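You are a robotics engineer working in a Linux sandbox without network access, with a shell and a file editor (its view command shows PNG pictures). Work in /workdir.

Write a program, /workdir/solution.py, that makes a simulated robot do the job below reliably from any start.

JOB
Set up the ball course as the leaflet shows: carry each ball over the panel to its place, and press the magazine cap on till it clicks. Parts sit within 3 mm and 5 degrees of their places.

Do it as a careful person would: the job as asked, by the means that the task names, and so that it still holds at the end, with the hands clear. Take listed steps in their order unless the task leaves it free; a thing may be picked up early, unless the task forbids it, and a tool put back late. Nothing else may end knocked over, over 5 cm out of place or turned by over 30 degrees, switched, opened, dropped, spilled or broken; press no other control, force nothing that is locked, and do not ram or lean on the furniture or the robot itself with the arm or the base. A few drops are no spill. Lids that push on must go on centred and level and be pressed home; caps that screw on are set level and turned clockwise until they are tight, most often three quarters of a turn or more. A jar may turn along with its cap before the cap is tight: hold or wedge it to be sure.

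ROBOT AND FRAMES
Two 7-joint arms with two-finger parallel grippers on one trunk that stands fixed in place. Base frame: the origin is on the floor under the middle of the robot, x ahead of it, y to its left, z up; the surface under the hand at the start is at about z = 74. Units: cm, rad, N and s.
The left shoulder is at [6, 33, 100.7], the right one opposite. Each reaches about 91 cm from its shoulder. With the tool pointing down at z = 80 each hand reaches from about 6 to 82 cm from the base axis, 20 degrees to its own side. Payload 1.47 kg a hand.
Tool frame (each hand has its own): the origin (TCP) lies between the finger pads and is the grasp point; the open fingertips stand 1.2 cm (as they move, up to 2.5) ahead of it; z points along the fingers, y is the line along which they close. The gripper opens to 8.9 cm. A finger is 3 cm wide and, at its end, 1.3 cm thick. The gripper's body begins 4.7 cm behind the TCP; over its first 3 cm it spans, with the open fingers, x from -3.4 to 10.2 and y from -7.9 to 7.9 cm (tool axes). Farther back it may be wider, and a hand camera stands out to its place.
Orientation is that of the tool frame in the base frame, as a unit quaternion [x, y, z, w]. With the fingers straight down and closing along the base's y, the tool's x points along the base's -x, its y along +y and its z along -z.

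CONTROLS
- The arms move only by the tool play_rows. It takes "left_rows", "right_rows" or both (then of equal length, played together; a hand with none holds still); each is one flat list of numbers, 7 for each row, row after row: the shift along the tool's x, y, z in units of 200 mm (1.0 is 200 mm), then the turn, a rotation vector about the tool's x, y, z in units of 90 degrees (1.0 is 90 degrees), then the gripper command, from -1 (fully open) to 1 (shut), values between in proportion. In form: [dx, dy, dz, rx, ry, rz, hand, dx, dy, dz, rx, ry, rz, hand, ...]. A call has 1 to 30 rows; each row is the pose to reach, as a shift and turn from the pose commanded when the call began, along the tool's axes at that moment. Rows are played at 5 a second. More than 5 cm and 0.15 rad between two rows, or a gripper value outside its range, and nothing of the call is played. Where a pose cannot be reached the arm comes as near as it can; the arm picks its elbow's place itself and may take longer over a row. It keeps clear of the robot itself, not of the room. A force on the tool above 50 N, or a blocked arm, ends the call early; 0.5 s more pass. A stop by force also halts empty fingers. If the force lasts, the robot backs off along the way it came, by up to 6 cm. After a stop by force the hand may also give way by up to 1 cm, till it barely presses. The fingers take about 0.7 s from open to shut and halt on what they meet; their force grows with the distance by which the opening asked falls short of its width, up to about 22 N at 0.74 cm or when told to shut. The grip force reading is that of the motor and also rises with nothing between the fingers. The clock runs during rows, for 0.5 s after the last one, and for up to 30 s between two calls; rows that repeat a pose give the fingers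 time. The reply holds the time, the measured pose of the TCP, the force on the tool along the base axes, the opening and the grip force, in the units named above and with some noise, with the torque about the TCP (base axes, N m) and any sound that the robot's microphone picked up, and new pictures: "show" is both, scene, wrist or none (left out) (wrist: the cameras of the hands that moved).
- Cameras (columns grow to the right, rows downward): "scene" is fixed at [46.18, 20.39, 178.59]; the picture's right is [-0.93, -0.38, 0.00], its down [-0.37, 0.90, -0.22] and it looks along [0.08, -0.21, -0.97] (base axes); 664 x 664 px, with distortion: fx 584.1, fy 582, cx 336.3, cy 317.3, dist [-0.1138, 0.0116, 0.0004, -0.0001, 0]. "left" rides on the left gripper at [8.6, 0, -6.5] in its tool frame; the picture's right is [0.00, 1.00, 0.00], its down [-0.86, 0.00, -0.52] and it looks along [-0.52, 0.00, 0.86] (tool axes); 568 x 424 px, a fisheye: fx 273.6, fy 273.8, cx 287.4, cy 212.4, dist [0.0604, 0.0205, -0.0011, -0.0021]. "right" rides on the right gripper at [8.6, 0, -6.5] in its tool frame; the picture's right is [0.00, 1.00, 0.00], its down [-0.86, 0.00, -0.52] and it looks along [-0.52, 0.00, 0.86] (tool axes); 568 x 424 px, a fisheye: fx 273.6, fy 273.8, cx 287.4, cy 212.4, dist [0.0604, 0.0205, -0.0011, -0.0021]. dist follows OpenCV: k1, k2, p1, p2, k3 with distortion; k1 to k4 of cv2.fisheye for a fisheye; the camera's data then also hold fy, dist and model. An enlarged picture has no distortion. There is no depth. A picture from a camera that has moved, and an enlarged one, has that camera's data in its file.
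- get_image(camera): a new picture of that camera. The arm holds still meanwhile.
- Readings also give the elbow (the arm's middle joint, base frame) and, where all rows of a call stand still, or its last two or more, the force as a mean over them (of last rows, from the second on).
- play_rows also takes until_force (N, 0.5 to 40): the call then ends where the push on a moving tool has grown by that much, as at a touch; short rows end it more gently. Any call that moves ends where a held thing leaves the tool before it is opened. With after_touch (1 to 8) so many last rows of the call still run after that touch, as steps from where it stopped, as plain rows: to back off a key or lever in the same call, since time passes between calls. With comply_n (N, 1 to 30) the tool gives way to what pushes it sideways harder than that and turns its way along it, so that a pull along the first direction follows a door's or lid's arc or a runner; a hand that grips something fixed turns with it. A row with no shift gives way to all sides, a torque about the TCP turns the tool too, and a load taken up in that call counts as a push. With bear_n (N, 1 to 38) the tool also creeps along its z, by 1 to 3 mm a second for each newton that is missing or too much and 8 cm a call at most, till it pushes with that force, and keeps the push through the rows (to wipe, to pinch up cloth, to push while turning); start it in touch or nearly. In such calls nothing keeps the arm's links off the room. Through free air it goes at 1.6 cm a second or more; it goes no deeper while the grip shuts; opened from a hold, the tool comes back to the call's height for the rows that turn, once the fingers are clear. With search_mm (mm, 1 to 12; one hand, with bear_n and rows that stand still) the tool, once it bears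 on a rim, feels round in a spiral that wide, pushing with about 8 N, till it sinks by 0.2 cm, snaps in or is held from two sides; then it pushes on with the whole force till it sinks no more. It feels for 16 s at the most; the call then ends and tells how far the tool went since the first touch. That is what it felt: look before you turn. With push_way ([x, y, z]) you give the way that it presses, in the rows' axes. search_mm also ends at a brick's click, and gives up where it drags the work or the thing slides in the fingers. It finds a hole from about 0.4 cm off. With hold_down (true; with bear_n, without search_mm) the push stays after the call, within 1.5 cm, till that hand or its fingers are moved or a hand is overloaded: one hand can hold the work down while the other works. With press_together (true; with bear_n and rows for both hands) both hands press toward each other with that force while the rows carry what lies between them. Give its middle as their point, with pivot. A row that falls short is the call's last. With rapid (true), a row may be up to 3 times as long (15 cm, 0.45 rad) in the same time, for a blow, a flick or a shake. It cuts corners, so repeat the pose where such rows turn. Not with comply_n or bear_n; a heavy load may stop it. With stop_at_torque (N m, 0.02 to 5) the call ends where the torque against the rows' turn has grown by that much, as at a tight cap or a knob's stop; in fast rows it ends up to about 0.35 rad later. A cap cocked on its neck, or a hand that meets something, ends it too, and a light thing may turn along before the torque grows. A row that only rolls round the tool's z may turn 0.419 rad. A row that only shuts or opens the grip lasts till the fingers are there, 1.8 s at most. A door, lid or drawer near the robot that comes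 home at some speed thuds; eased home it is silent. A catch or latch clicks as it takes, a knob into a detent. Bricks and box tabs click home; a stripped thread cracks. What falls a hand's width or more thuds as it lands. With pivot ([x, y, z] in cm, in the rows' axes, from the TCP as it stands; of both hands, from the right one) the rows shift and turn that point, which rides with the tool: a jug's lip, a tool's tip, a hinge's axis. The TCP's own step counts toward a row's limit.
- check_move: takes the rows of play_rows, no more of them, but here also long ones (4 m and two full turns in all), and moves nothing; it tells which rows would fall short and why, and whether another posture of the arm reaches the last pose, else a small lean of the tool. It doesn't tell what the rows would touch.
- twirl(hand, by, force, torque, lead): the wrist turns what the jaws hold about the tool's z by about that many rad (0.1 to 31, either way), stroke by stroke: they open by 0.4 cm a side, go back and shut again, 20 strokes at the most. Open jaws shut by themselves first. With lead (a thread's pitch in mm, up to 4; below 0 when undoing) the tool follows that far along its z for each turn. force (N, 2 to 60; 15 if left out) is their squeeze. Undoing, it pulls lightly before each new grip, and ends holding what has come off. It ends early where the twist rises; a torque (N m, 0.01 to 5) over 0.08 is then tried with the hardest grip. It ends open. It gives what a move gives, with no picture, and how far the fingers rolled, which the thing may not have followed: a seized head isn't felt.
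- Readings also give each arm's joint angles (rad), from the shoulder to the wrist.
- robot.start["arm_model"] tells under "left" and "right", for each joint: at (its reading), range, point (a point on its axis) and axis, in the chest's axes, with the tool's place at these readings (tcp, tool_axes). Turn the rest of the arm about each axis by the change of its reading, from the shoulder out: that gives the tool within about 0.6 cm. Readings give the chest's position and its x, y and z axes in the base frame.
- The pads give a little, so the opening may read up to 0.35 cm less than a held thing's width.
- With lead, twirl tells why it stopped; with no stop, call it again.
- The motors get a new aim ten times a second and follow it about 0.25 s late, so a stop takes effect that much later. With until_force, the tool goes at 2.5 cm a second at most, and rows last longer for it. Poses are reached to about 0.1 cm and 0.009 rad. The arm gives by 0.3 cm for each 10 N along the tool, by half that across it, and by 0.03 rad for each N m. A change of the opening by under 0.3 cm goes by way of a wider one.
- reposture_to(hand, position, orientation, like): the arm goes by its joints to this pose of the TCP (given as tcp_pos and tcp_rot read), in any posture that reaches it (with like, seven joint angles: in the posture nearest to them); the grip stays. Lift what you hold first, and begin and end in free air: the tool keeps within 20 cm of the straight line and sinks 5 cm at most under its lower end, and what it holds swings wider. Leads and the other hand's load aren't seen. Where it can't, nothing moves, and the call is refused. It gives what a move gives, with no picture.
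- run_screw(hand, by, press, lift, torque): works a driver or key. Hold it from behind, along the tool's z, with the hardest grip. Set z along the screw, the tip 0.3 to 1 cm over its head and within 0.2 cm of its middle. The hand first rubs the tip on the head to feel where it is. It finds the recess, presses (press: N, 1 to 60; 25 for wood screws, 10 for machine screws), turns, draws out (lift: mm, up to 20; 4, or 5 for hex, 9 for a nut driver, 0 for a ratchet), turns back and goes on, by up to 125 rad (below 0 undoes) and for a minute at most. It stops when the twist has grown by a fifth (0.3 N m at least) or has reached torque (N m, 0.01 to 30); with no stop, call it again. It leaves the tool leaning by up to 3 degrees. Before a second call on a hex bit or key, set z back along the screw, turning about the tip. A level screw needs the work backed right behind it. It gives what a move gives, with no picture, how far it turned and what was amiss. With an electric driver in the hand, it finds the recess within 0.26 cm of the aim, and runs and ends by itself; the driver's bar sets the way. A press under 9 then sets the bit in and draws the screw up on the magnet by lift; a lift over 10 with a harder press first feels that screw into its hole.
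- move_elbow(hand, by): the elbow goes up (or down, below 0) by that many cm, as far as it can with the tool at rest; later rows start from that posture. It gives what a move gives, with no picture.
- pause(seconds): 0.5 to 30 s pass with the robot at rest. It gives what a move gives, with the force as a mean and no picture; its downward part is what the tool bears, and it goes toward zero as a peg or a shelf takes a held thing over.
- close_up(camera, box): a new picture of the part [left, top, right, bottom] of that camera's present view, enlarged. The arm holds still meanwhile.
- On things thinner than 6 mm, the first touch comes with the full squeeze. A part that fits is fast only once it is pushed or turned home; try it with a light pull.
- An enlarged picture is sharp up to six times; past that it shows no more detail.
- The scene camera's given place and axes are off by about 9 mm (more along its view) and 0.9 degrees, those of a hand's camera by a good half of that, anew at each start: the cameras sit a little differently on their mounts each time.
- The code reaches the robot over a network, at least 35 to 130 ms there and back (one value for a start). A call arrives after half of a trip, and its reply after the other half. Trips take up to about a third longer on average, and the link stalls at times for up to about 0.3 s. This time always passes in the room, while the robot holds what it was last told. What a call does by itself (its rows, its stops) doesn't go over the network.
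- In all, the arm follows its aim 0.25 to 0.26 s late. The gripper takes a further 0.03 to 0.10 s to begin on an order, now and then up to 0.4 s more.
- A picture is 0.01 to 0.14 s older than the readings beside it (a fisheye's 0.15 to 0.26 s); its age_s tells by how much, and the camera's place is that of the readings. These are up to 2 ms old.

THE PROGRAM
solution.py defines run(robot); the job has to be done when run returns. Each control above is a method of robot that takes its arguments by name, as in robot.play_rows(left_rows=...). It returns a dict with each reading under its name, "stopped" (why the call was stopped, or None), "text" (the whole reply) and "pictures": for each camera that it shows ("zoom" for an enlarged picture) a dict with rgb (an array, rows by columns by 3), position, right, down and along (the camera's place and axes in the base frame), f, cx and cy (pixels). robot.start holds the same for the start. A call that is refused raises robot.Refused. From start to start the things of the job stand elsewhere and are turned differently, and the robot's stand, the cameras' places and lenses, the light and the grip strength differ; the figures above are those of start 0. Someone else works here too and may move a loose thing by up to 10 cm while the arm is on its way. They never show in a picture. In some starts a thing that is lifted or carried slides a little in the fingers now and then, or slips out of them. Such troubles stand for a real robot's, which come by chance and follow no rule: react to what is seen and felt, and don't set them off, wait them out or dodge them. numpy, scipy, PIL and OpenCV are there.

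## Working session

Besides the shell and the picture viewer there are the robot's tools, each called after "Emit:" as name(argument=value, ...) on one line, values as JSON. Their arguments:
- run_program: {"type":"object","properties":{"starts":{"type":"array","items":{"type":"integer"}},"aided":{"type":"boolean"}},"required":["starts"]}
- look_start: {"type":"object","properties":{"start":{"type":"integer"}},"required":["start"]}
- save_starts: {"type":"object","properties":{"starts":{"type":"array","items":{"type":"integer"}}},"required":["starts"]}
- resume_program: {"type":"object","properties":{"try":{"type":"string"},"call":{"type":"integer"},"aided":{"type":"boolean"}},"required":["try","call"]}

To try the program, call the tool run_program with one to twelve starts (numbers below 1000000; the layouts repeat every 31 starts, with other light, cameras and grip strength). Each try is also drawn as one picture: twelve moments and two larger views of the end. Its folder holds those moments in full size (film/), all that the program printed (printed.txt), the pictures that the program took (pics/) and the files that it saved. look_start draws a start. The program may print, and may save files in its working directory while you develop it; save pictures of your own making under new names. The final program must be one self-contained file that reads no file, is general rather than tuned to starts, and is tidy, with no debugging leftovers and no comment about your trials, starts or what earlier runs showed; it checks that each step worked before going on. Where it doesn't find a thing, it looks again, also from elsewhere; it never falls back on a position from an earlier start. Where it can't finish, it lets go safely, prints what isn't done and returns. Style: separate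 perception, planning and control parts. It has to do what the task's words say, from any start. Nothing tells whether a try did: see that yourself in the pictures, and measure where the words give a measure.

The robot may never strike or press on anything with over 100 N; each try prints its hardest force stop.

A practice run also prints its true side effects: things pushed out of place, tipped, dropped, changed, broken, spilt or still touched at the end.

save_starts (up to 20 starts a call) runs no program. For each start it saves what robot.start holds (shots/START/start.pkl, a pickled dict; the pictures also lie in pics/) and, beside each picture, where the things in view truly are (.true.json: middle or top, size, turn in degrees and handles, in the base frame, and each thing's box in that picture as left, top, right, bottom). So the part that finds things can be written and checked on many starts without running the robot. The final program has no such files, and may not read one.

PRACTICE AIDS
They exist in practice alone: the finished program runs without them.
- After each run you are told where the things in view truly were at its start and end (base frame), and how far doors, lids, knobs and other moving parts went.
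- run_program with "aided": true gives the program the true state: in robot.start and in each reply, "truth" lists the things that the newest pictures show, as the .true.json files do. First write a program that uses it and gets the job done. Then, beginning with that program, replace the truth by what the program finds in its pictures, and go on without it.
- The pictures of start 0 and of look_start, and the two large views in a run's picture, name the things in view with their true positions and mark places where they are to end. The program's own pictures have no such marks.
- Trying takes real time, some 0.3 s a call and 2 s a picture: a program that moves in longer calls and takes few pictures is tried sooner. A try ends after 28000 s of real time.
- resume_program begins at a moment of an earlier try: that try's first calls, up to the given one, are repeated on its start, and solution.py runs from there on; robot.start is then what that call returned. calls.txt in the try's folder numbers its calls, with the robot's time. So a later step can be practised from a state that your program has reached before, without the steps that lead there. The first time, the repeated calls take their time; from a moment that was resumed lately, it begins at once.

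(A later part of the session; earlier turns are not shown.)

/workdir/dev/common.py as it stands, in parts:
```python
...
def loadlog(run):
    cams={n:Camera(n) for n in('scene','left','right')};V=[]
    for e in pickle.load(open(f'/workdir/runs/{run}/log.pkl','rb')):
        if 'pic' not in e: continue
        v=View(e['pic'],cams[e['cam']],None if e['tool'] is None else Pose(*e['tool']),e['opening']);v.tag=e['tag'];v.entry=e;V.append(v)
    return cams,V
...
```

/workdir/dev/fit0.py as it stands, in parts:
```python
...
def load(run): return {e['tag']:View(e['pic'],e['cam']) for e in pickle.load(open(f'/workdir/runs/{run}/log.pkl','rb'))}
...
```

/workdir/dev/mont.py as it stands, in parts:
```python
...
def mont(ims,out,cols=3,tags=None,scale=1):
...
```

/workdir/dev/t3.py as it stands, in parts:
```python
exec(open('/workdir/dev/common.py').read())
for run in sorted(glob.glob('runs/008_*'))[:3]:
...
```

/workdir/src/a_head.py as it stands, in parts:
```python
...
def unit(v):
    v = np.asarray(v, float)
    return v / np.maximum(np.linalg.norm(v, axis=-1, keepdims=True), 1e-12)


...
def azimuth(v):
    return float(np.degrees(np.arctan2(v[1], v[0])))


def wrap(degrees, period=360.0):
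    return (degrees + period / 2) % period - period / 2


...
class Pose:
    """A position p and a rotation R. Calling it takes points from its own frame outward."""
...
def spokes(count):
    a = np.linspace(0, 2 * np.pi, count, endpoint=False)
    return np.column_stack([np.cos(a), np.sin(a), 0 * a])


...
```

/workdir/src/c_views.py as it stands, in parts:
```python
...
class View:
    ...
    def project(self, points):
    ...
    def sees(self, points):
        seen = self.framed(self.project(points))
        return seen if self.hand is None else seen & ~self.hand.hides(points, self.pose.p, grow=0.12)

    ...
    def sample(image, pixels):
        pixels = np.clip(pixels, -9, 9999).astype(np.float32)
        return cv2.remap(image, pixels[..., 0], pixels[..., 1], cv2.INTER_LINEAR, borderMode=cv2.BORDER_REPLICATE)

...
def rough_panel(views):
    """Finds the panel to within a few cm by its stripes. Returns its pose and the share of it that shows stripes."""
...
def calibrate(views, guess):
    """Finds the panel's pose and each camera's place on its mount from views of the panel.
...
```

View /workdir/v/a.png

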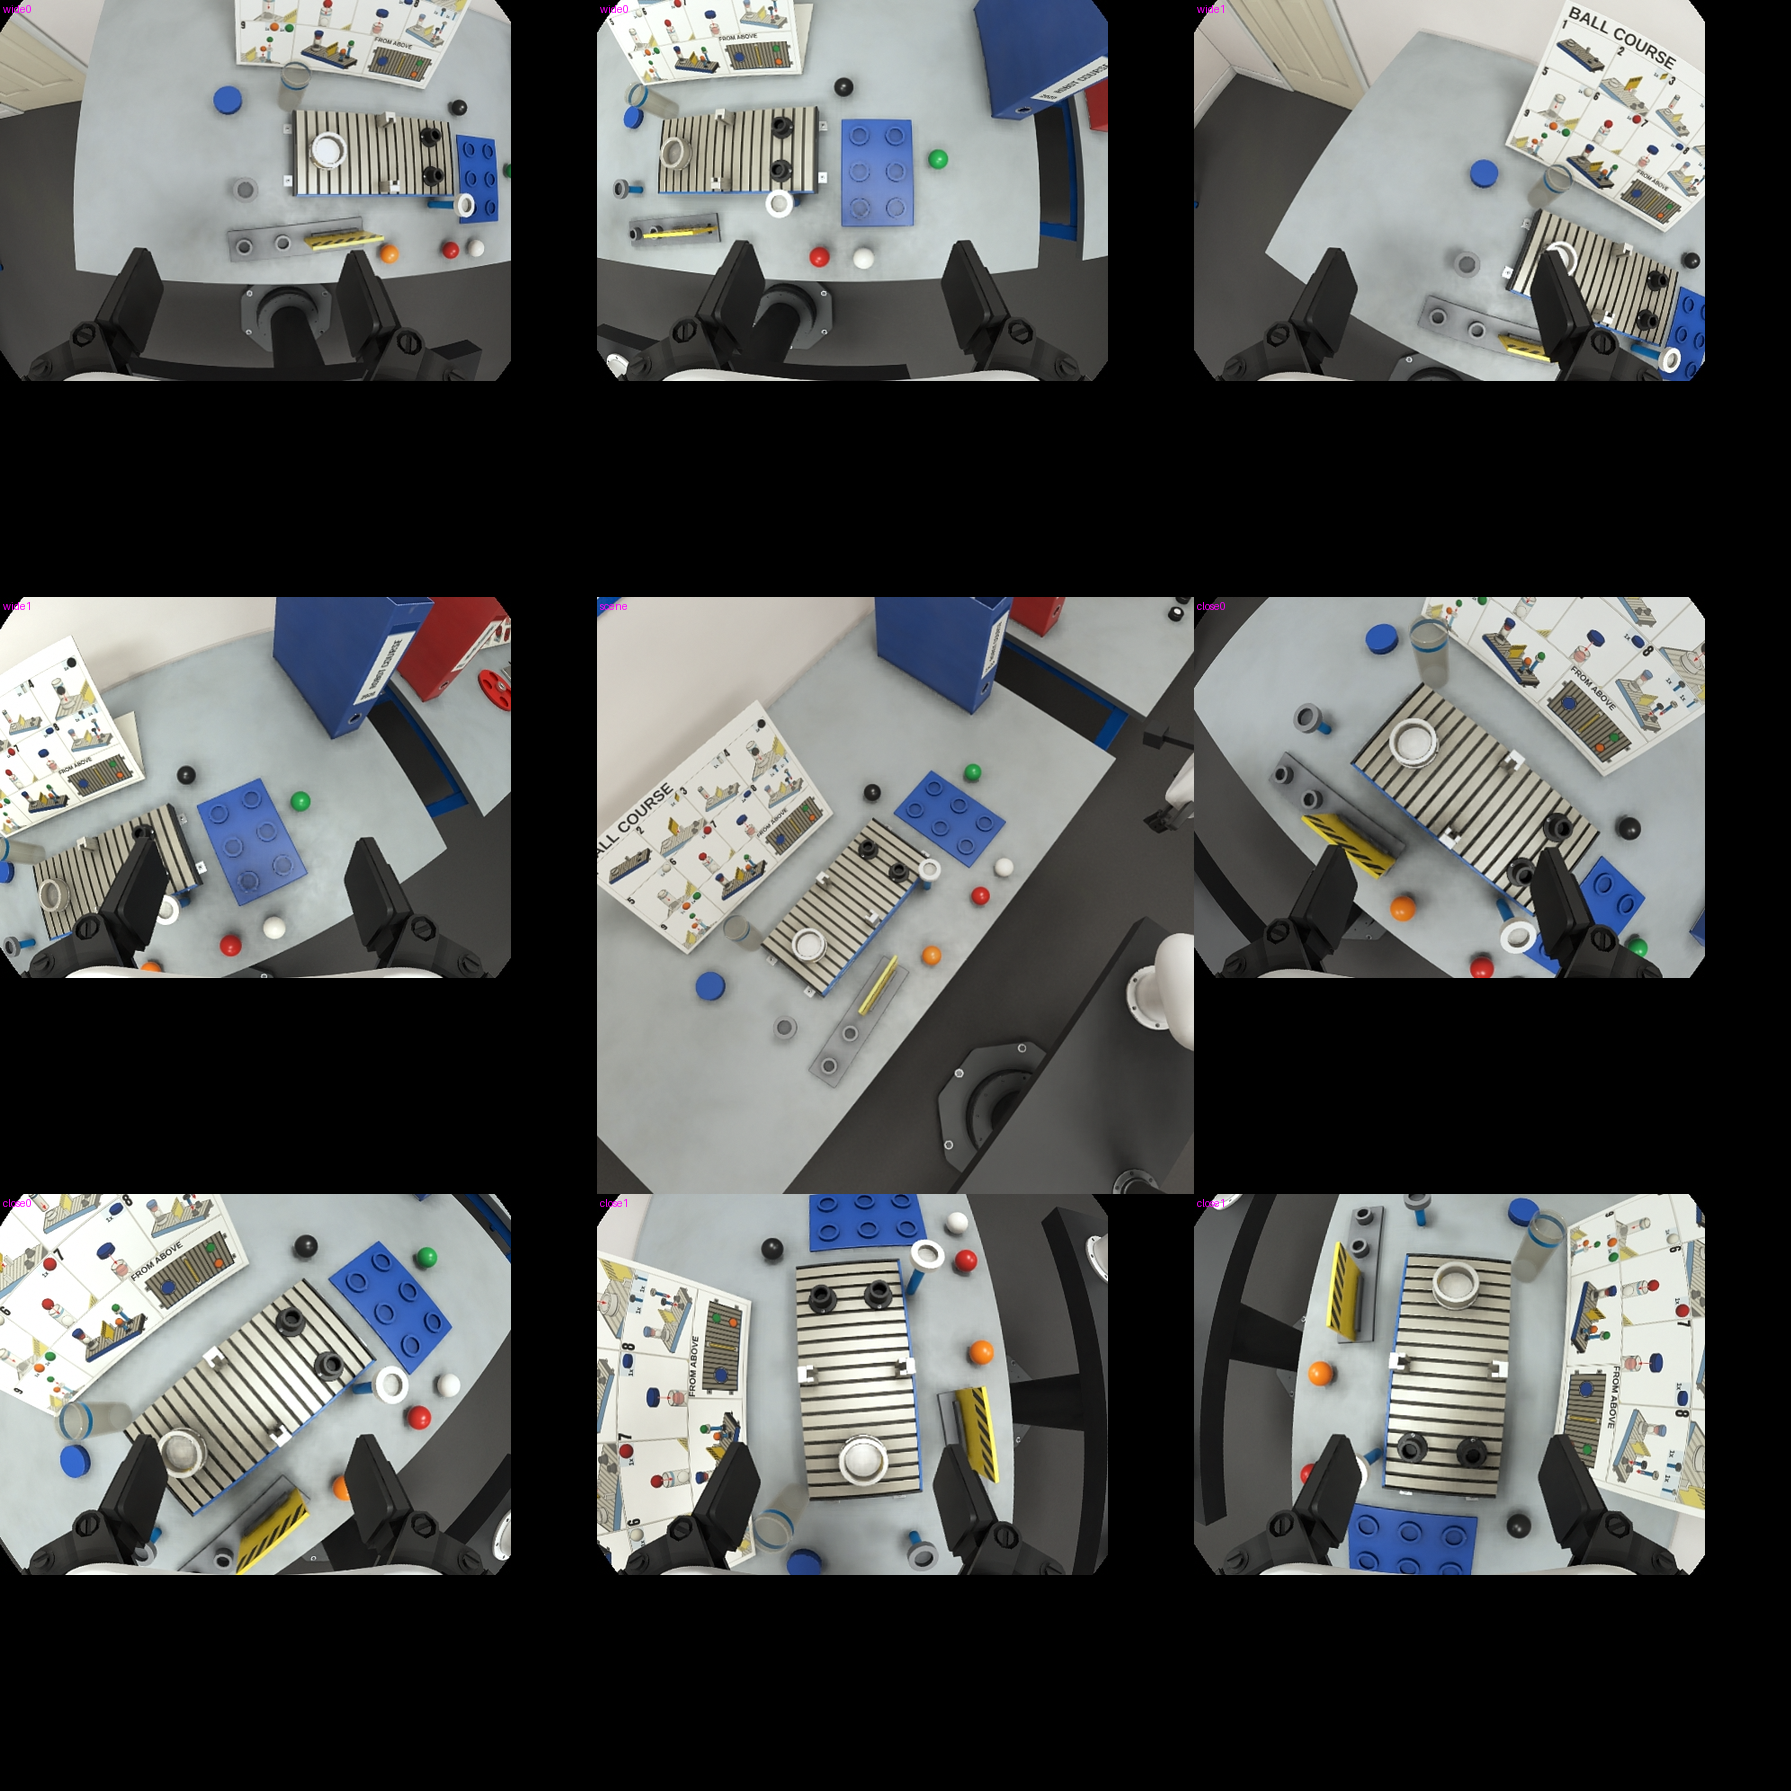

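Emit:
run_program(starts=[62,63,64,65,66,67,68,69,70,71,72], aided=true)

```text
start 62: the program ran to its end; ended at 27 s after 29 calls; force stops 0; side effects: none; picture: runs/009_start62/film.png
truly, at the start (base frame, cm): magazine tube middle [66.1, 31.1, 80.1], turned -91.0 degrees; tall ball stand middle [53.0, 34.3, 79.4], turned -29.0 degrees; short ball stand middle [53.6, 22.7, 75.5], turned 85.0 degrees; hurdle plate middle [47.5, 8.4, 79.0], turned -89.0 degrees; practice ball middle [47.4, -15.9, 75.9], turned 104.0 degrees; practice ball middle [83.4, -13.8, 75.9], turned -177.0 degrees; practice ball middle [54.9, -17.2, 75.9], turned 60.0 degrees; practice ball middle [48.0, -4.2, 75.9], turned 62.0 degrees; practice ball middle [60.7, -44.3, 75.9], turned 19.0 degrees; magazine cap middle [82.0, 22.3, 74.9], turned 174.0 degrees; parts rack middle [47.3, 15.4, 75.3], turned -89.0 degrees; ball rack middle [61.5, -28.5, 74.5], turned -90.0 degrees
truly, at the end (base frame, cm): magazine tube middle [66.1, 31.1, 80.1], turned -91.0 degrees; tall ball stand middle [53.0, 34.3, 79.4], turned -29.0 degrees; short ball stand middle [53.6, 22.7, 75.5], turned 85.0 degrees; hurdle plate middle [47.5, 8.4, 79.0], turned -89.0 degrees; practice ball middle [47.4, -15.9, 75.9], turned 104.0 degrees; practice ball middle [83.4, -13.8, 75.9], turned -177.0 degrees; practice ball middle [54.9, -17.2, 75.9], turned 60.0 degrees; practice ball middle [48.0, -4.2, 75.9], turned 62.0 degrees; practice ball middle [60.7, -44.3, 75.9], turned 19.0 degrees; magazine cap middle [82.0, 22.3, 74.9], turned 174.0 degrees
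ERR right 0.5930548571960043 None []
ERR left 0.47528938553265254 None []
ERR right 0.5699999999999951 None []
real 54.029253005981445

start 63: the program ran to its end; ended at 26 s after 29 calls; force stops 0; side effects: none; picture: runs/009_start63/film.png
truly, at the start (base frame, cm): magazine tube middle [78.4, 20.9, 80.1], turned 93.0 degrees; tall ball stand middle [58.5, 20.0, 79.4], turned 0.0 degrees; short ball stand middle [73.9, -0.2, 77.4], turned -23.0 degrees; hurdle plate middle [40.0, 4.8, 79.0], turned -97.0 degrees; practice ball middle [37.3, -22.8, 75.9], turned 115.0 degrees; practice ball middle [41.4, -7.3, 75.9], turned 67.0 degrees; practice ball middle [67.7, -18.8, 75.9], turned -108.0 degrees; practice ball middle [47.3, -32.7, 76.4], turned -32.0 degrees; practice ball middle [45.6, -47.0, 75.9], turned 47.0 degrees; magazine cap middle [56.0, 28.1, 74.9], turned 147.0 degrees; ball rack middle [52.7, -32.6, 74.5], turned -93.0 degrees; parts rack middle [40.9, 11.7, 75.3], turned -97.0 degrees
truly, at the end (base frame, cm): magazine tube middle [78.4, 20.9, 80.1], turned 93.0 degrees; tall ball stand middle [58.5, 20.0, 79.4], turned 0.0 degrees; short ball stand middle [73.9, -0.2, 77.4], turned -23.0 degrees; hurdle plate middle [40.0, 4.8, 79.0], turned -97.0 degrees; practice ball middle [37.3, -22.8, 75.9], turned 115.0 degrees; practice ball middle [41.4, -7.3, 75.9], turned 67.0 degrees; practice ball middle [67.7, -18.8, 75.9], turned -108.0 degrees; practice ball middle [47.3, -32.7, 76.4], turned -32.0 degrees; practice ball middle [45.6, -47.0, 75.9], turned 47.0 degrees; magazine cap middle [56.0, 28.1, 74.9], turned 147.0 degrees; ball rack middle [52.7, -32.6, 74.5], turned -93.0 degrees
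real 52.960824728012085

start 64: the program ran to its end; ended at 26 s after 29 calls; force stops 0; side effects: none; picture: runs/009_start64/film.png
truly, at the start (base frame, cm): magazine tube middle [71.0, 35.7, 80.1], turned -48.0 degrees; tall ball stand middle [67.8, 23.3, 79.4], turned -71.0 degrees; short ball stand middle [36.5, -14.5, 77.4], turned 28.0 degrees; hurdle plate middle [47.1, 13.0, 79.0], turned -90.0 degrees; practice ball middle [79.6, -13.5, 75.9], turned -167.0 degrees; practice ball middle [50.2, -10.4, 75.9], turned 29.0 degrees; practice ball middle [42.2, -26.4, 75.9], turned 44.0 degrees; practice ball middle [56.4, -23.5, 76.4], turned 11.0 degrees; practice ball middle [64.0, -37.1, 75.9], turned 30.0 degrees; magazine cap middle [58.1, 36.2, 74.9], turned 90.0 degrees; ball rack middle [56.5, -23.5, 74.5], turned -90.0 degrees; parts rack middle [47.0, 20.0, 75.3], turned -90.0 degrees; ring binder middle [82.5, -52.0, 89.9], turned -90.0 degrees
truly, at the end (base frame, cm): magazine tube middle [71.0, 35.7, 80.1], turned -48.0 degrees; tall ball stand middle [67.8, 23.3, 79.4], turned -71.0 degrees; short ball stand middle [36.5, -14.5, 77.4], turned 28.0 degrees; hurdle plate middle [47.1, 13.0, 79.0], turned -90.0 degrees; practice ball middle [79.6, -13.5, 75.9], turned -167.0 degrees; practice ball middle [50.2, -10.4, 75.9], turned 29.0 degrees; practice ball middle [42.2, -26.4, 75.9], turned 44.0 degrees; practice ball middle [56.4, -23.5, 76.4], turned 11.0 degrees; practice ball middle [64.0, -37.1, 75.9], turned 30.0 degrees; magazine cap middle [58.1, 36.2, 74.9], turned 90.0 degrees
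real 56.94684290885925

start 65: the program ran to its end; ended at 29 s after 29 calls; force stops 0; side effects: none; picture: runs/009_start65/film.png
truly, at the start (base frame, cm): magazine tube middle [63.7, 25.3, 80.1], turned -6.0 degrees; tall ball stand middle [39.2, 36.6, 79.4], turned 46.0 degrees; short ball stand middle [45.6, -7.4, 77.4], turned -132.0 degrees; hurdle plate middle [39.1, 19.6, 79.0], turned -115.0 degrees; practice ball middle [40.3, -30.0, 75.9], turned 165.0 degrees; practice ball middle [36.5, -2.7, 75.9], turned -146.0 degrees; practice ball middle [69.0, -10.2, 75.9], turned -99.0 degrees; practice ball middle [69.7, -27.3, 76.4], turned -91.0 degrees; practice ball middle [50.4, -37.5, 75.9], turned -15.0 degrees; magazine cap middle [60.5, 41.7, 74.9], turned -88.0 degrees; parts rack middle [42.0, 25.9, 75.3], turned -115.0 degrees; ball rack middle [60.0, -22.0, 74.5], turned -81.0 degrees
truly, at the end (base frame, cm): magazine tube middle [63.7, 25.3, 80.1], turned -6.0 degrees; tall ball stand middle [39.2, 36.6, 79.4], turned 46.0 degrees; short ball stand middle [45.6, -7.4, 77.4], turned -132.0 degrees; hurdle plate middle [39.1, 19.6, 79.0], turned -115.0 degrees; practice ball middle [40.3, -30.0, 75.9], turned 165.0 degrees; practice ball middle [36.5, -2.7, 75.9], turned -146.0 degrees; practice ball middle [69.0, -10.2, 75.9], turned -99.0 degrees; practice ball middle [69.7, -27.3, 76.4], turned -91.0 degrees; practice ball middle [50.4, -37.5, 75.9], turned -15.0 degrees; magazine cap middle [60.5, 41.7, 74.9], turned -88.0 degrees; parts rack middle [42.0, 25.9, 75.3], turned -115.0 degrees
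ERR right 0.4561797891182841 None []
ERR right 0.4967017154706419 None []
ERR left 0.5860034129593444 None []
real 52.64239573478699

start 66: the program ran to its end; ended at 27 s after 29 calls; force stops 0; side effects: none; picture: runs/009_start66/film.png
truly, at the start (base frame, cm): magazine tube middle [79.5, 11.6, 80.1], turned 157.0 degrees; tall ball stand middle [55.0, 12.5, 79.4], turned 88.0 degrees; short ball stand middle [48.9, 34.2, 77.4], turned -89.0 degrees; hurdle plate middle [45.5, -1.2, 79.0], turned -94.0 degrees; practice ball middle [55.1, -11.0, 75.9], turned 21.0 degrees; practice ball middle [48.3, -17.0, 75.9], turned 57.0 degrees; practice ball middle [71.6, -39.4, 76.4], turned 9.0 degrees; practice ball middle [48.0, -23.5, 75.9], turned -3.0 degrees; practice ball middle [77.2, -12.2, 75.9], turned 121.0 degrees; magazine cap middle [54.5, 25.6, 74.9], turned -126.0 degrees; parts rack middle [46.0, 5.8, 75.3], turned -94.0 degrees; ball rack middle [63.3, -32.1, 74.5], turned -103.0 degrees
truly, at the end (base frame, cm): magazine tube middle [79.5, 11.6, 80.1], turned 157.0 degrees; tall ball stand middle [55.0, 12.5, 79.4], turned 88.0 degrees; short ball stand middle [48.9, 34.2, 77.4], turned -89.0 degrees; hurdle plate middle [45.5, -1.2, 79.0], turned -94.0 degrees; practice ball middle [55.1, -11.0, 75.9], turned 21.0 degrees; practice ball middle [48.3, -17.0, 75.9], turned 57.0 degrees; practice ball middle [71.6, -39.4, 76.4], turned 9.0 degrees; practice ball middle [48.0, -23.5, 75.9], turned -3.0 degrees; practice ball middle [77.2, -12.2, 75.9], turned 121.0 degrees; magazine cap middle [54.5, 25.6, 74.9], turned -126.0 degrees
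ERR right 0.45282388782882493 None []
real 52.864726543426514

start 67: the program ran to its end; ended at 26 s after 29 calls; force stops 0; side effects: none; picture: runs/009_start67/film.png
truly, at the start (base frame, cm): magazine tube middle [49.0, 21.8, 80.1], turned 41.0 degrees; tall ball stand middle [46.4, -12.3, 79.4], turned 55.0 degrees; short ball stand middle [37.9, 11.3, 78.2], turned -180.0 degrees; hurdle plate middle [40.8, -0.9, 79.0], turned -90.0 degrees; practice ball middle [35.6, -19.3, 75.9], turned 80.0 degrees; practice ball middle [67.4, -22.8, 75.9], turned -79.0 degrees; practice ball middle [48.2, -28.7, 76.4], turned -16.0 degrees; practice ball middle [43.2, -44.3, 75.9], turned -117.0 degrees; practice ball middle [62.5, -43.7, 75.9], turned 59.0 degrees; magazine cap middle [75.3, 22.9, 74.9], turned 2.0 degrees; ball rack middle [50.6, -31.3, 74.5], turned -101.0 degrees; parts rack middle [40.8, 6.1, 75.3], turned -90.0 degrees
truly, at the end (base frame, cm): magazine tube middle [49.0, 21.8, 80.1], turned 41.0 degrees; tall ball stand middle [46.4, -12.3, 79.4], turned 55.0 degrees; short ball stand middle [37.9, 11.3, 78.2], turned -180.0 degrees; hurdle plate middle [40.8, -0.9, 79.0], turned -90.0 degrees; practice ball middle [35.6, -19.3, 75.9], turned 80.0 degrees; practice ball middle [67.4, -22.8, 75.9], turned -79.0 degrees; practice ball middle [48.2, -28.7, 76.4], turned -16.0 degrees; practice ball middle [43.2, -44.3, 75.9], turned -117.0 degrees; practice ball middle [62.5, -43.7, 75.9], turned 59.0 degrees; magazine cap middle [75.3, 22.9, 74.9], turned 2.0 degrees; ball rack middle [50.6, -31.3, 74.5], turned -101.0 degrees
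ERR right 0.4066736133504999 None []
ERR left 0.45177427992306124 None []
real 56.513675928115845

start 68: the program ran to its end; ended at 29 s after 29 calls; force stops 0; side effects: none; picture: runs/009_start68/film.png
truly, at the start (base frame, cm): magazine tube middle [42.6, 27.8, 80.1], turned -96.0 degrees; tall ball stand middle [34.5, 28.7, 79.4], turned -93.0 degrees; short ball stand middle [50.7, 24.8, 77.4], turned -142.0 degrees; hurdle plate middle [38.1, 2.1, 79.0], turned -95.0 degrees; practice ball middle [39.9, -8.7, 75.9], turned -89.0 degrees; practice ball middle [33.5, -12.1, 75.9], turned -79.0 degrees; practice ball middle [64.2, -10.9, 75.9], turned 28.0 degrees; practice ball middle [32.5, -22.6, 75.9], turned 173.0 degrees; practice ball middle [41.0, -44.8, 75.9], turned 117.0 degrees; magazine cap middle [61.0, 22.9, 74.9], turned -120.0 degrees; ball rack middle [46.5, -28.5, 74.5], turned -90.0 degrees; parts rack middle [38.6, 9.1, 75.3], turned -95.0 degrees; leaflet middle [80.1, 11.2, 87.3], turned -92.0 degrees
truly, at the end (base frame, cm): magazine tube middle [42.6, 27.8, 80.1], turned -96.0 degrees; tall ball stand middle [34.5, 28.7, 79.4], turned -93.0 degrees; short ball stand middle [50.7, 24.8, 77.4], turned -142.0 degrees; hurdle plate middle [38.1, 2.1, 79.0], turned -95.0 degrees; practice ball middle [39.9, -8.7, 75.9], turned -89.0 degrees; practice ball middle [33.5, -12.1, 75.9], turned -79.0 degrees; practice ball middle [64.2, -10.9, 75.9], turned 28.0 degrees; practice ball middle [32.5, -22.6, 75.9], turned 173.0 degrees; practice ball middle [41.0, -44.8, 75.9], turned 117.0 degrees; magazine cap middle [61.0, 22.9, 74.9], turned -120.0 degrees; ball rack middle [46.5, -28.5, 74.5], turned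 -90.0 degrees
ERR left 0.4382921400162252 None []
real 55.841201066970825

start 69: the program ran to its end; ended at 26 s after 29 calls; force stops 0; side effects: none; picture: runs/009_start69/film.png
truly, at the start (base frame, cm): magazine tube middle [66.3, -4.3, 80.1], turned 176.0 degrees; tall ball stand middle [43.7, 33.8, 79.4], turned -93.0 degrees; short ball stand middle [38.3, -10.5, 77.4], turned 5.0 degrees; hurdle plate middle [41.1, 3.4, 79.0], turned -94.0 degrees; practice ball middle [37.0, -22.8, 75.9], turned 6.0 degrees; practice ball middle [50.3, -43.1, 75.9], turned -155.0 degrees; practice ball middle [67.0, -27.4, 75.9], turned -133.0 degrees; practice ball middle [41.8, -46.6, 75.9], turned -158.0 degrees; practice ball middle [45.0, -18.5, 75.9], turned 144.0 degrees; magazine cap middle [64.6, 15.0, 74.9], turned 64.0 degrees; ball rack middle [51.5, -33.5, 74.5], turned -90.0 degrees; parts rack middle [41.5, 10.4, 75.3], turned -94.0 degrees
truly, at the end (base frame, cm): magazine tube middle [66.3, -4.3, 80.1], turned 176.0 degrees; tall ball stand middle [43.7, 33.8, 79.4], turned -93.0 degrees; short ball stand middle [38.3, -10.5, 77.4], turned 5.0 degrees; hurdle plate middle [41.1, 3.4, 79.0], turned -94.0 degrees; practice ball middle [37.0, -22.8, 75.9], turned 6.0 degrees; practice ball middle [50.3, -43.1, 75.9], turned -155.0 degrees; practice ball middle [67.0, -27.4, 75.9], turned -133.0 degrees; practice ball middle [41.8, -46.6, 75.9], turned -158.0 degrees; practice ball middle [45.0, -18.5, 75.9], turned 144.0 degrees; magazine cap middle [64.6, 15.0, 74.9], turned 64.0 degrees; ball rack middle [51.5, -33.5, 74.5], turned -90.0 degrees
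real 45.84916281700134

start 70: the program ran to its end; ended at 27 s after 29 calls; force stops 0; side effects: none; picture: runs/009_start70/film.png
truly, at the start (base frame, cm): magazine tube middle [61.1, 23.4, 80.1], turned 141.0 degrees; tall ball stand middle [33.8, 4.0, 79.4], turned -39.0 degrees; short ball stand middle [45.9, 6.5, 77.4], turned -176.0 degrees; hurdle plate middle [39.0, 3.0, 79.0], turned -90.0 degrees; practice ball middle [41.9, -17.5, 75.9], turned -174.0 degrees; practice ball middle [62.5, -30.2, 76.4], turned 120.0 degrees; practice ball middle [51.9, -49.8, 75.9], turned -100.0 degrees; practice ball middle [43.2, -8.7, 75.9], turned 84.0 degrees; practice ball middle [69.7, -16.3, 75.9], turned -140.0 degrees; magazine cap middle [69.4, 6.1, 74.9], turned 118.0 degrees; parts rack middle [39.0, 10.0, 75.3], turned -90.0 degrees; ball rack middle [52.3, -32.8, 74.5], turned -92.0 degrees
truly, at the end (base frame, cm): magazine tube middle [61.1, 23.4, 80.1], turned 141.0 degrees; tall ball stand middle [33.8, 4.0, 79.4], turned -39.0 degrees; short ball stand middle [45.9, 6.5, 77.4], turned -176.0 degrees; hurdle plate middle [39.0, 3.0, 79.0], turned -90.0 degrees; practice ball middle [41.9, -17.5, 75.9], turned -174.0 degrees; practice ball middle [62.5, -30.2, 76.4], turned 120.0 degrees; practice ball middle [51.9, -49.8, 75.9], turned -100.0 degrees; practice ball middle [43.2, -8.7, 75.9], turned 84.0 degrees; practice ball middle [69.7, -16.3, 75.9], turned -140.0 degrees; magazine cap middle [69.4, 6.1, 74.9], turned 118.0 degrees; ball rack middle [52.3, -32.8, 74.5], turned -92.0 degrees
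ERR left 0.4102830520924931 None []
real 45.35435652732849

start 71: the program ran to its end; ended at 27 s after 29 calls; force stops 0; side effects: none; picture: runs/009_start71/film.png
truly, at the start (base frame, cm): magazine tube middle [55.9, 25.0, 80.1], turned 135.0 degrees; tall ball stand middle [47.2, 18.5, 79.4], turned 96.0 degrees; short ball stand middle [65.8, 36.7, 77.4], turned -57.0 degrees; hurdle plate middle [37.2, 8.4, 79.0], turned -90.0 degrees; practice ball middle [63.4, -38.4, 75.9], turned 139.0 degrees; practice ball middle [69.2, -6.0, 75.9], turned -139.0 degrees; practice ball middle [41.8, -10.8, 75.9], turned 61.0 degrees; practice ball middle [71.1, -26.7, 75.9], turned -114.0 degrees; practice ball middle [31.9, -3.3, 75.9], turned -158.0 degrees; magazine cap middle [47.3, 32.9, 74.9], turned 165.0 degrees; parts rack middle [37.2, 15.4, 75.3], turned -90.0 degrees; ball rack middle [51.5, -28.5, 74.5], turned -90.0 degrees
truly, at the end (base frame, cm): magazine tube middle [55.9, 25.0, 80.1], turned 135.0 degrees; tall ball stand middle [47.2, 18.5, 79.4], turned 96.0 degrees; short ball stand middle [65.8, 36.7, 77.4], turned -57.0 degrees; hurdle plate middle [37.2, 8.4, 79.0], turned -90.0 degrees; practice ball middle [63.4, -38.4, 75.9], turned 139.0 degrees; practice ball middle [69.2, -6.0, 75.9], turned -139.0 degrees; practice ball middle [41.8, -10.8, 75.9], turned 61.0 degrees; practice ball middle [71.1, -26.7, 75.9], turned -114.0 degrees; practice ball middle [31.9, -3.3, 75.9], turned -158.0 degrees; magazine cap middle [47.3, 32.9, 74.9], turned 165.0 degrees
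ERR right 0.7921616218887584 None []
real 51.95940899848938

start 72: the program ran to its end; ended at 25 s after 29 calls; force stops 0; side effects: none; picture: runs/009_start72/film.png
truly, at the start (base frame, cm): magazine tube middle [72.0, 34.8, 80.1], turned 31.0 degrees; tall ball stand middle [49.1, 7.7, 79.4], turned -16.0 degrees; short ball stand middle [47.5, -8.0, 77.4], turned 130.0 degrees; hurdle plate middle [41.0, 7.9, 79.0], turned -98.0 degrees; practice ball middle [62.3, -34.6, 75.9], turned -136.0 degrees; practice ball middle [37.6, -3.1, 75.9], turned 37.0 degrees; practice ball middle [41.3, -18.8, 75.9], turned -46.0 degrees; practice ball middle [62.2, -14.5, 75.9], turned -17.0 degrees; practice ball middle [69.3, -26.2, 75.9], turned -71.0 degrees; magazine cap middle [52.6, 36.6, 74.9], turned 168.0 degrees; ball rack middle [56.5, -23.5, 74.5], turned -90.0 degrees; parts rack middle [42.0, 14.9, 75.3], turned -98.0 degrees; ring binder middle [82.5, -52.0, 89.9], turned -90.0 degrees
truly, at the end (base frame, cm): magazine tube middle [72.0, 34.8, 80.1], turned 31.0 degrees; tall ball stand middle [49.1, 7.7, 79.4], turned -16.0 degrees; short ball stand middle [47.5, -8.0, 77.4], turned 130.0 degrees; hurdle plate middle [41.0, 7.9, 79.0], turned -98.0 degrees; practice ball middle [62.3, -34.6, 75.9], turned -136.0 degrees; practice ball middle [37.6, -3.1, 75.9], turned 37.0 degrees; practice ball middle [41.3, -18.8, 75.9], turned -46.0 degrees; practice ball middle [62.2, -14.5, 75.9], turned -17.0 degrees; practice ball middle [69.3, -26.2, 75.9], turned -71.0 degrees; magazine cap middle [52.6, 36.6, 74.9], turned 168.0 degrees
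ERR left 0.41222530968116305 None []
ERR right 0.43817804600413 None []
ERR left 0.45099889135118876 None []
real 46.20985674858093
```

```bash
cd /workdir && cat >> dev/common.py <<'EOF'

import re
BALLS=('black','white','red','green','orange')
def run_truth(run):
    """True poses at the start, by short names (from the saved shots of the same layout)."""
    n=int(run.split('start')[1])%31
    T={}
    for c in ('scene','left','right'):
        for t in json.load(open(f'/workdir/shots/{n}/pics/000_{c}.true.json'))['things']: T.setdefault(t['name'],{})[tuple(t['centre'])]=t
    return {k:list(v.values()) for k,v in T.items()}
def calibrated(run,cache=True):
    cams,V=loadlog(run)
    f=f'/workdir/runs/{run}/cal.pkl'
    if cache and os.path.exists(f):
        p,R,F=pickle.load(open(f,'rb'))
        for n,c in cams.items(): c.fault=Pose(*F[n])
        return Pose(p,R),V
    g=rough_panel(V[:3])[0]
    pose,ok=calibrate([v for v in V[3:] if v.tag[:4] in('wide','clos','zoom','scen')][:13],g)
    pickle.dump((pose.p,pose.R,{n:(c.fault.p,c.fault.R) for n,c in cams.items()}),open(f,'wb'))
    print(run,'calibrated',pose.p,round(azimuth(pose.R[:,0]),2),len(ok))
    return pose,V
SURVEYS=[os.path.basename(r) for r in sorted(glob.glob('/workdir/runs/00[89]_*'))]
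EOF
cat > dev/t4.py <<'EOF'
exec(open('/workdir/dev/common.py').read())
S={}
for run in SURVEYS:
    P,V=calibrated(run);T=run_truth(run)
    row=[]
    for v in V[3:]:
        if 'zoom' in v.tag: continue
        g=P(np.array([(x,y,0) for x in np.arange(-20,21,2) for y in np.arange(-45,40,2) if abs(x)>9 or abs(y)>19]))
        g=g[v.sees(g)]
        tab=np.median(v.sample(v.smooth,v.project(g)[None])[0],0)
        row.append(f'{v.camera.name[0]}{tab.round().astype(int).tolist()}'.replace(' ',''))
        def add(name,pts):
            pts=np.array(pts,float).reshape(-1,3);pts=pts[v.sees(pts)]
            if not len(pts): return
            c=v.sample(v.smooth,v.project(pts)[None])[0]/tab
            hsv=cv2.cvtColor(np.median(c,0)[None,None].astype(np.float32),cv2.COLOR_RGB2HSV)[0,0]
            S.setdefault(name,[]).append(hsv)
        for b in T['practice ball']: add('ball%s'%(b['centre'],)+run,np.array(b['centre'])+spokes(8)*1.1)
        for t in T.get('magazine cap',[]): add('cap',np.array(t['centre'])+Z*.9+spokes(8)*1.5)
        for t in T.get('ball rack',[]): add('brack',np.array(t['centre'])+spokes(8)*2)
        for t in T.get('parts rack',[]): add('prack',np.array(t['centre'])-.5*Z+spokes(8)*1.5)
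        for t in T.get('hurdle plate',[]): add('plate',np.array(t['centre'])+spokes(8)*.2)
        for t in T.get('magazine tube',[]):
            d=unit((v.pose.p-t['centre'])*[1,1,0]);add('band',np.array(t['centre'])+Z*4.5+d*2.37);add('bandfar',np.array(t['centre'])+Z*4.5-d*2.37);add('tube',np.array(t['centre'])-Z*2)
        for t in T.get('tall ball stand',[]): add('stem',np.array(t['centre'])-Z*3);add('wcup',np.array(t['centre'])+Z*5.4+spokes(8)*1.7)
        for t in T.get('short ball stand',[]):
            if not t['tilt']: add('gcup',np.array(t['centre'])+Z*3.4+spokes(8)*1.7)
    print(run,*row[:2],*row[4:6],row[-1])
B={}
for k in list(S):
    if k.startswith('ball'):
        a=np.array(S.pop(k));h,s,val=np.median(a,0)
        h=np.median(wrap(a[:,0]-90)+90)
        n='black' if val<.45 else 'white' if s<.3 else 'red' if h<10 else 'orange' if h<60 else 'green'
        B.setdefault(n,[]).extend(a)
S.update(B)
for k,a in S.items():
    a=np.array(a);a[:,0]=wrap(a[:,0]-110)+110
    print('%8s'%k,len(a),*[np.percentile(a[:,i],[2,10,50,90,98]) for i in range(3)])
EOF
time python3 dev/t4.py
```

```text
008_start31 calibrated [65.46  0.02 74.  ] 0.07 12
008_start31 l[152,149,147] r[166,161,160] l[165,161,159] l[137,135,139] s[167,171,177]
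008_start36 calibrated [55.5  -5.01 74.  ] 0.06 13
008_start36 l[219,207,195] r[197,193,182] l[213,201,188] l[173,163,157] s[183,184,176]
008_start44 calibrated [65.51 -9.98 74.  ] 0.06 13
008_start44 l[167,173,172] r[180,188,189] l[162,167,168] l[159,164,168] s[165,167,163]
008_start48 calibrated [45.52 15.01 74.  ] 0.03 13
008_start48 l[154,153,158] r[147,146,152] l[137,137,141] l[138,137,146] s[170,172,182]
009_start62 calibrated [65.5   0.04 74.  ] 0.04 12
009_start62 l[181,199,208] r[173,167,160] l[168,185,193] l[149,163,176] s[185,183,181]
009_start63 calibrated [55.51 -4.97 74.  ] 0.07 12
009_start63 l[195,188,179] r[205,201,198] l[201,193,184] l[179,169,162] s[207,183,166]
009_start64 calibrated [60.5   5.03 74.  ] -0.07 10
009_start64 l[206,198,182] r[190,177,160] l[209,201,186] l[187,180,170] s[182,188,181]
009_start65 calibrated [55.51  5.03 74.  ] 0.03 13
009_start65 l[183,179,175] r[180,178,176] l[182,179,173] l[145,140,141] s[215,207,199]
009_start66 calibrated [65.5   0.05 74.  ] 0.07 12
009_start66 l[162,160,155] r[163,155,149] l[177,175,169] l[150,148,144] s[196,200,200]
009_start67 calibrated [55.51 -4.98 74.  ] 0.03 11
009_start67 l[184,183,179] r[215,205,197] l[194,193,189] l[140,139,148] s[210,207,198]
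009_start68 calibrated [50.52  0.03 74.  ] 0.02 12
009_start68 l[211,213,209] r[162,165,169] l[213,215,210] l[164,164,172] s[153,148,143]
009_start69 calibrated [55.51 -5.   74.  ] 0.04 13
009_start69 l[173,175,174] r[187,189,190] l[183,185,184] l[137,137,147] s[179,175,173]
009_start70 calibrated [55.52 -4.98 74.  ] 0.02 13
009_start70 l[169,170,171] r[143,145,151] l[155,155,157] l[137,137,144] s[165,162,163]
009_start71 calibrated [55.52  0.01 74.  ] -0.04 11
009_start71 l[174,174,171] r[170,166,161] l[173,174,171] l[143,144,147] s[193,192,194]
009_start72 calibrated [60.52  4.99 74.  ] -0.01 13
009_start72 l[155,149,143] r[159,158,163] l[162,156,151] l[136,130,131] s[159,160,158]
     cap 113 [219.77 220.22 221.23 222.38 223.18] [0.48 0.64 0.7  0.74 0.75] [0.79 0.95 1.01 1.05 1.09]
   brack 113 [185.1  220.28 221.95 226.74 238.03] [0.4  0.45 0.63 0.73 0.75] [0.49 0.67 0.96 1.04 1.09]
   prack 108 [-57.38 -33.84  42.91  56.44 258.2 ] [0.01 0.01 0.11 0.28 0.4 ] [0.48 0.61 0.75 0.89 0.93]
   plate 98 [42.44 43.1  45.97 50.97 56.  ] [0.37 0.48 0.74 0.84 0.88] [0.68 0.77 0.91 1.12 1.36]
    band 93 [ 38.95 200.51 204.82 208.38 211.5 ] [0.06 0.14 0.53 0.75 0.86] [0.53 0.57 0.65 0.77 0.87]
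 bandfar 80 [ 43.22 161.35 201.17 206.5  209.03] [0.02 0.04 0.17 0.28 0.35] [0.49 0.56 0.63 0.72 0.86]
    tube 105 [ 34.65  37.37  42.25 117.1  206.94] [0.01 0.05 0.14 0.16 0.19] [0.66 0.72 0.79 0.91 0.94]
    stem 103 [ 12.9   29.97 205.96 211.24 227.81] [0.02 0.04 0.74 0.91 0.92] [0.42 0.55 0.73 1.19 1.33]
    wcup 93 [ -0.98  20.5   40.98 219.41 263.05] [0.   0.02 0.05 0.1  0.11] [1.18 1.28 1.41 1.6  1.74]
    gcup 92 [-58.26 -47.62   2.85  69.92 284.14] [0.01 0.01 0.02 0.03 0.07] [0.71 0.81 0.9  1.03 1.08]
   black 107 [-11.24   8.25  24.51  38.13  47.75] [0.04 0.05 0.08 0.12 0.14] [0.17 0.2  0.22 0.25 0.26]
   white 111 [ 24.95  33.07  41.16 173.84 218.48] [0.01 0.02 0.06 0.11 0.13] [1.17 1.21 1.34 1.5  1.64]
     red 115 [0.88 1.82 2.49 3.02 3.19] [0.76 0.78 0.8  0.82 0.83] [0.87 0.96 1.1  1.22 1.3 ]
   green 91 [133.28 134.77 136.44 137.66 138.03] [0.64 0.69 0.72 0.75 0.76] [0.6  0.68 0.85 0.93 0.96]
  orange 85 [23.12 24.42 27.08 29.26 33.36] [0.73 0.78 0.86 0.89 0.9 ] [1.08 1.19 1.34 1.53 1.6 ]
real	2m43.149s
user	2m39.073s
sys	0m0.476s
```

```bash
cd /workdir && python3 - <<'EOF'
import pickle,sys
sys.path.insert(0,'dev');from mont import mont
L=pickle.load(open('runs/006_start0/log.pkl','rb'))
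print([(e['tag'],e['pic']['rgb'].shape[0]) for e in L])
Z=[e for e in L if e['pic']['rgb'].shape[0]==568]
mont([e['pic']['rgb'] for e in Z],'v/a.png',5,[e['tag'] for e in Z],scale=.62)
EOF
```

```text
[('v0', 424), ('v0tube', 568), ('v0tall', 568), ('v0short', 568), ('v1', 424), ('v1tube', 568), ('v1tall', 568), ('v1short', 568), ('v2', 424), ('v2tube', 568), ('v2tall', 568), ('v2short', 568), ('v2cap', 568), ('v3', 424), ('v3plate', 568), ('v3short', 568), ('v4', 424), ('v4plate', 568), ('v4short', 568), ('v5', 424), ('v5cap', 568), ('r0', 424), ('r0z0', 568), ('r0z1', 568), ('r0z2', 568), ('r1', 424), ('r1z0', 568), ('r1z1', 568), ('r1z2', 568), ('r2', 424), ('r2z0', 568), ('r2z1', 568), ('r2z2', 568), ('s0', 664), ('s1', 664), ('l1', 424), ('ropen', 424), ('rhalf', 424), ('rshut', 424)]
```

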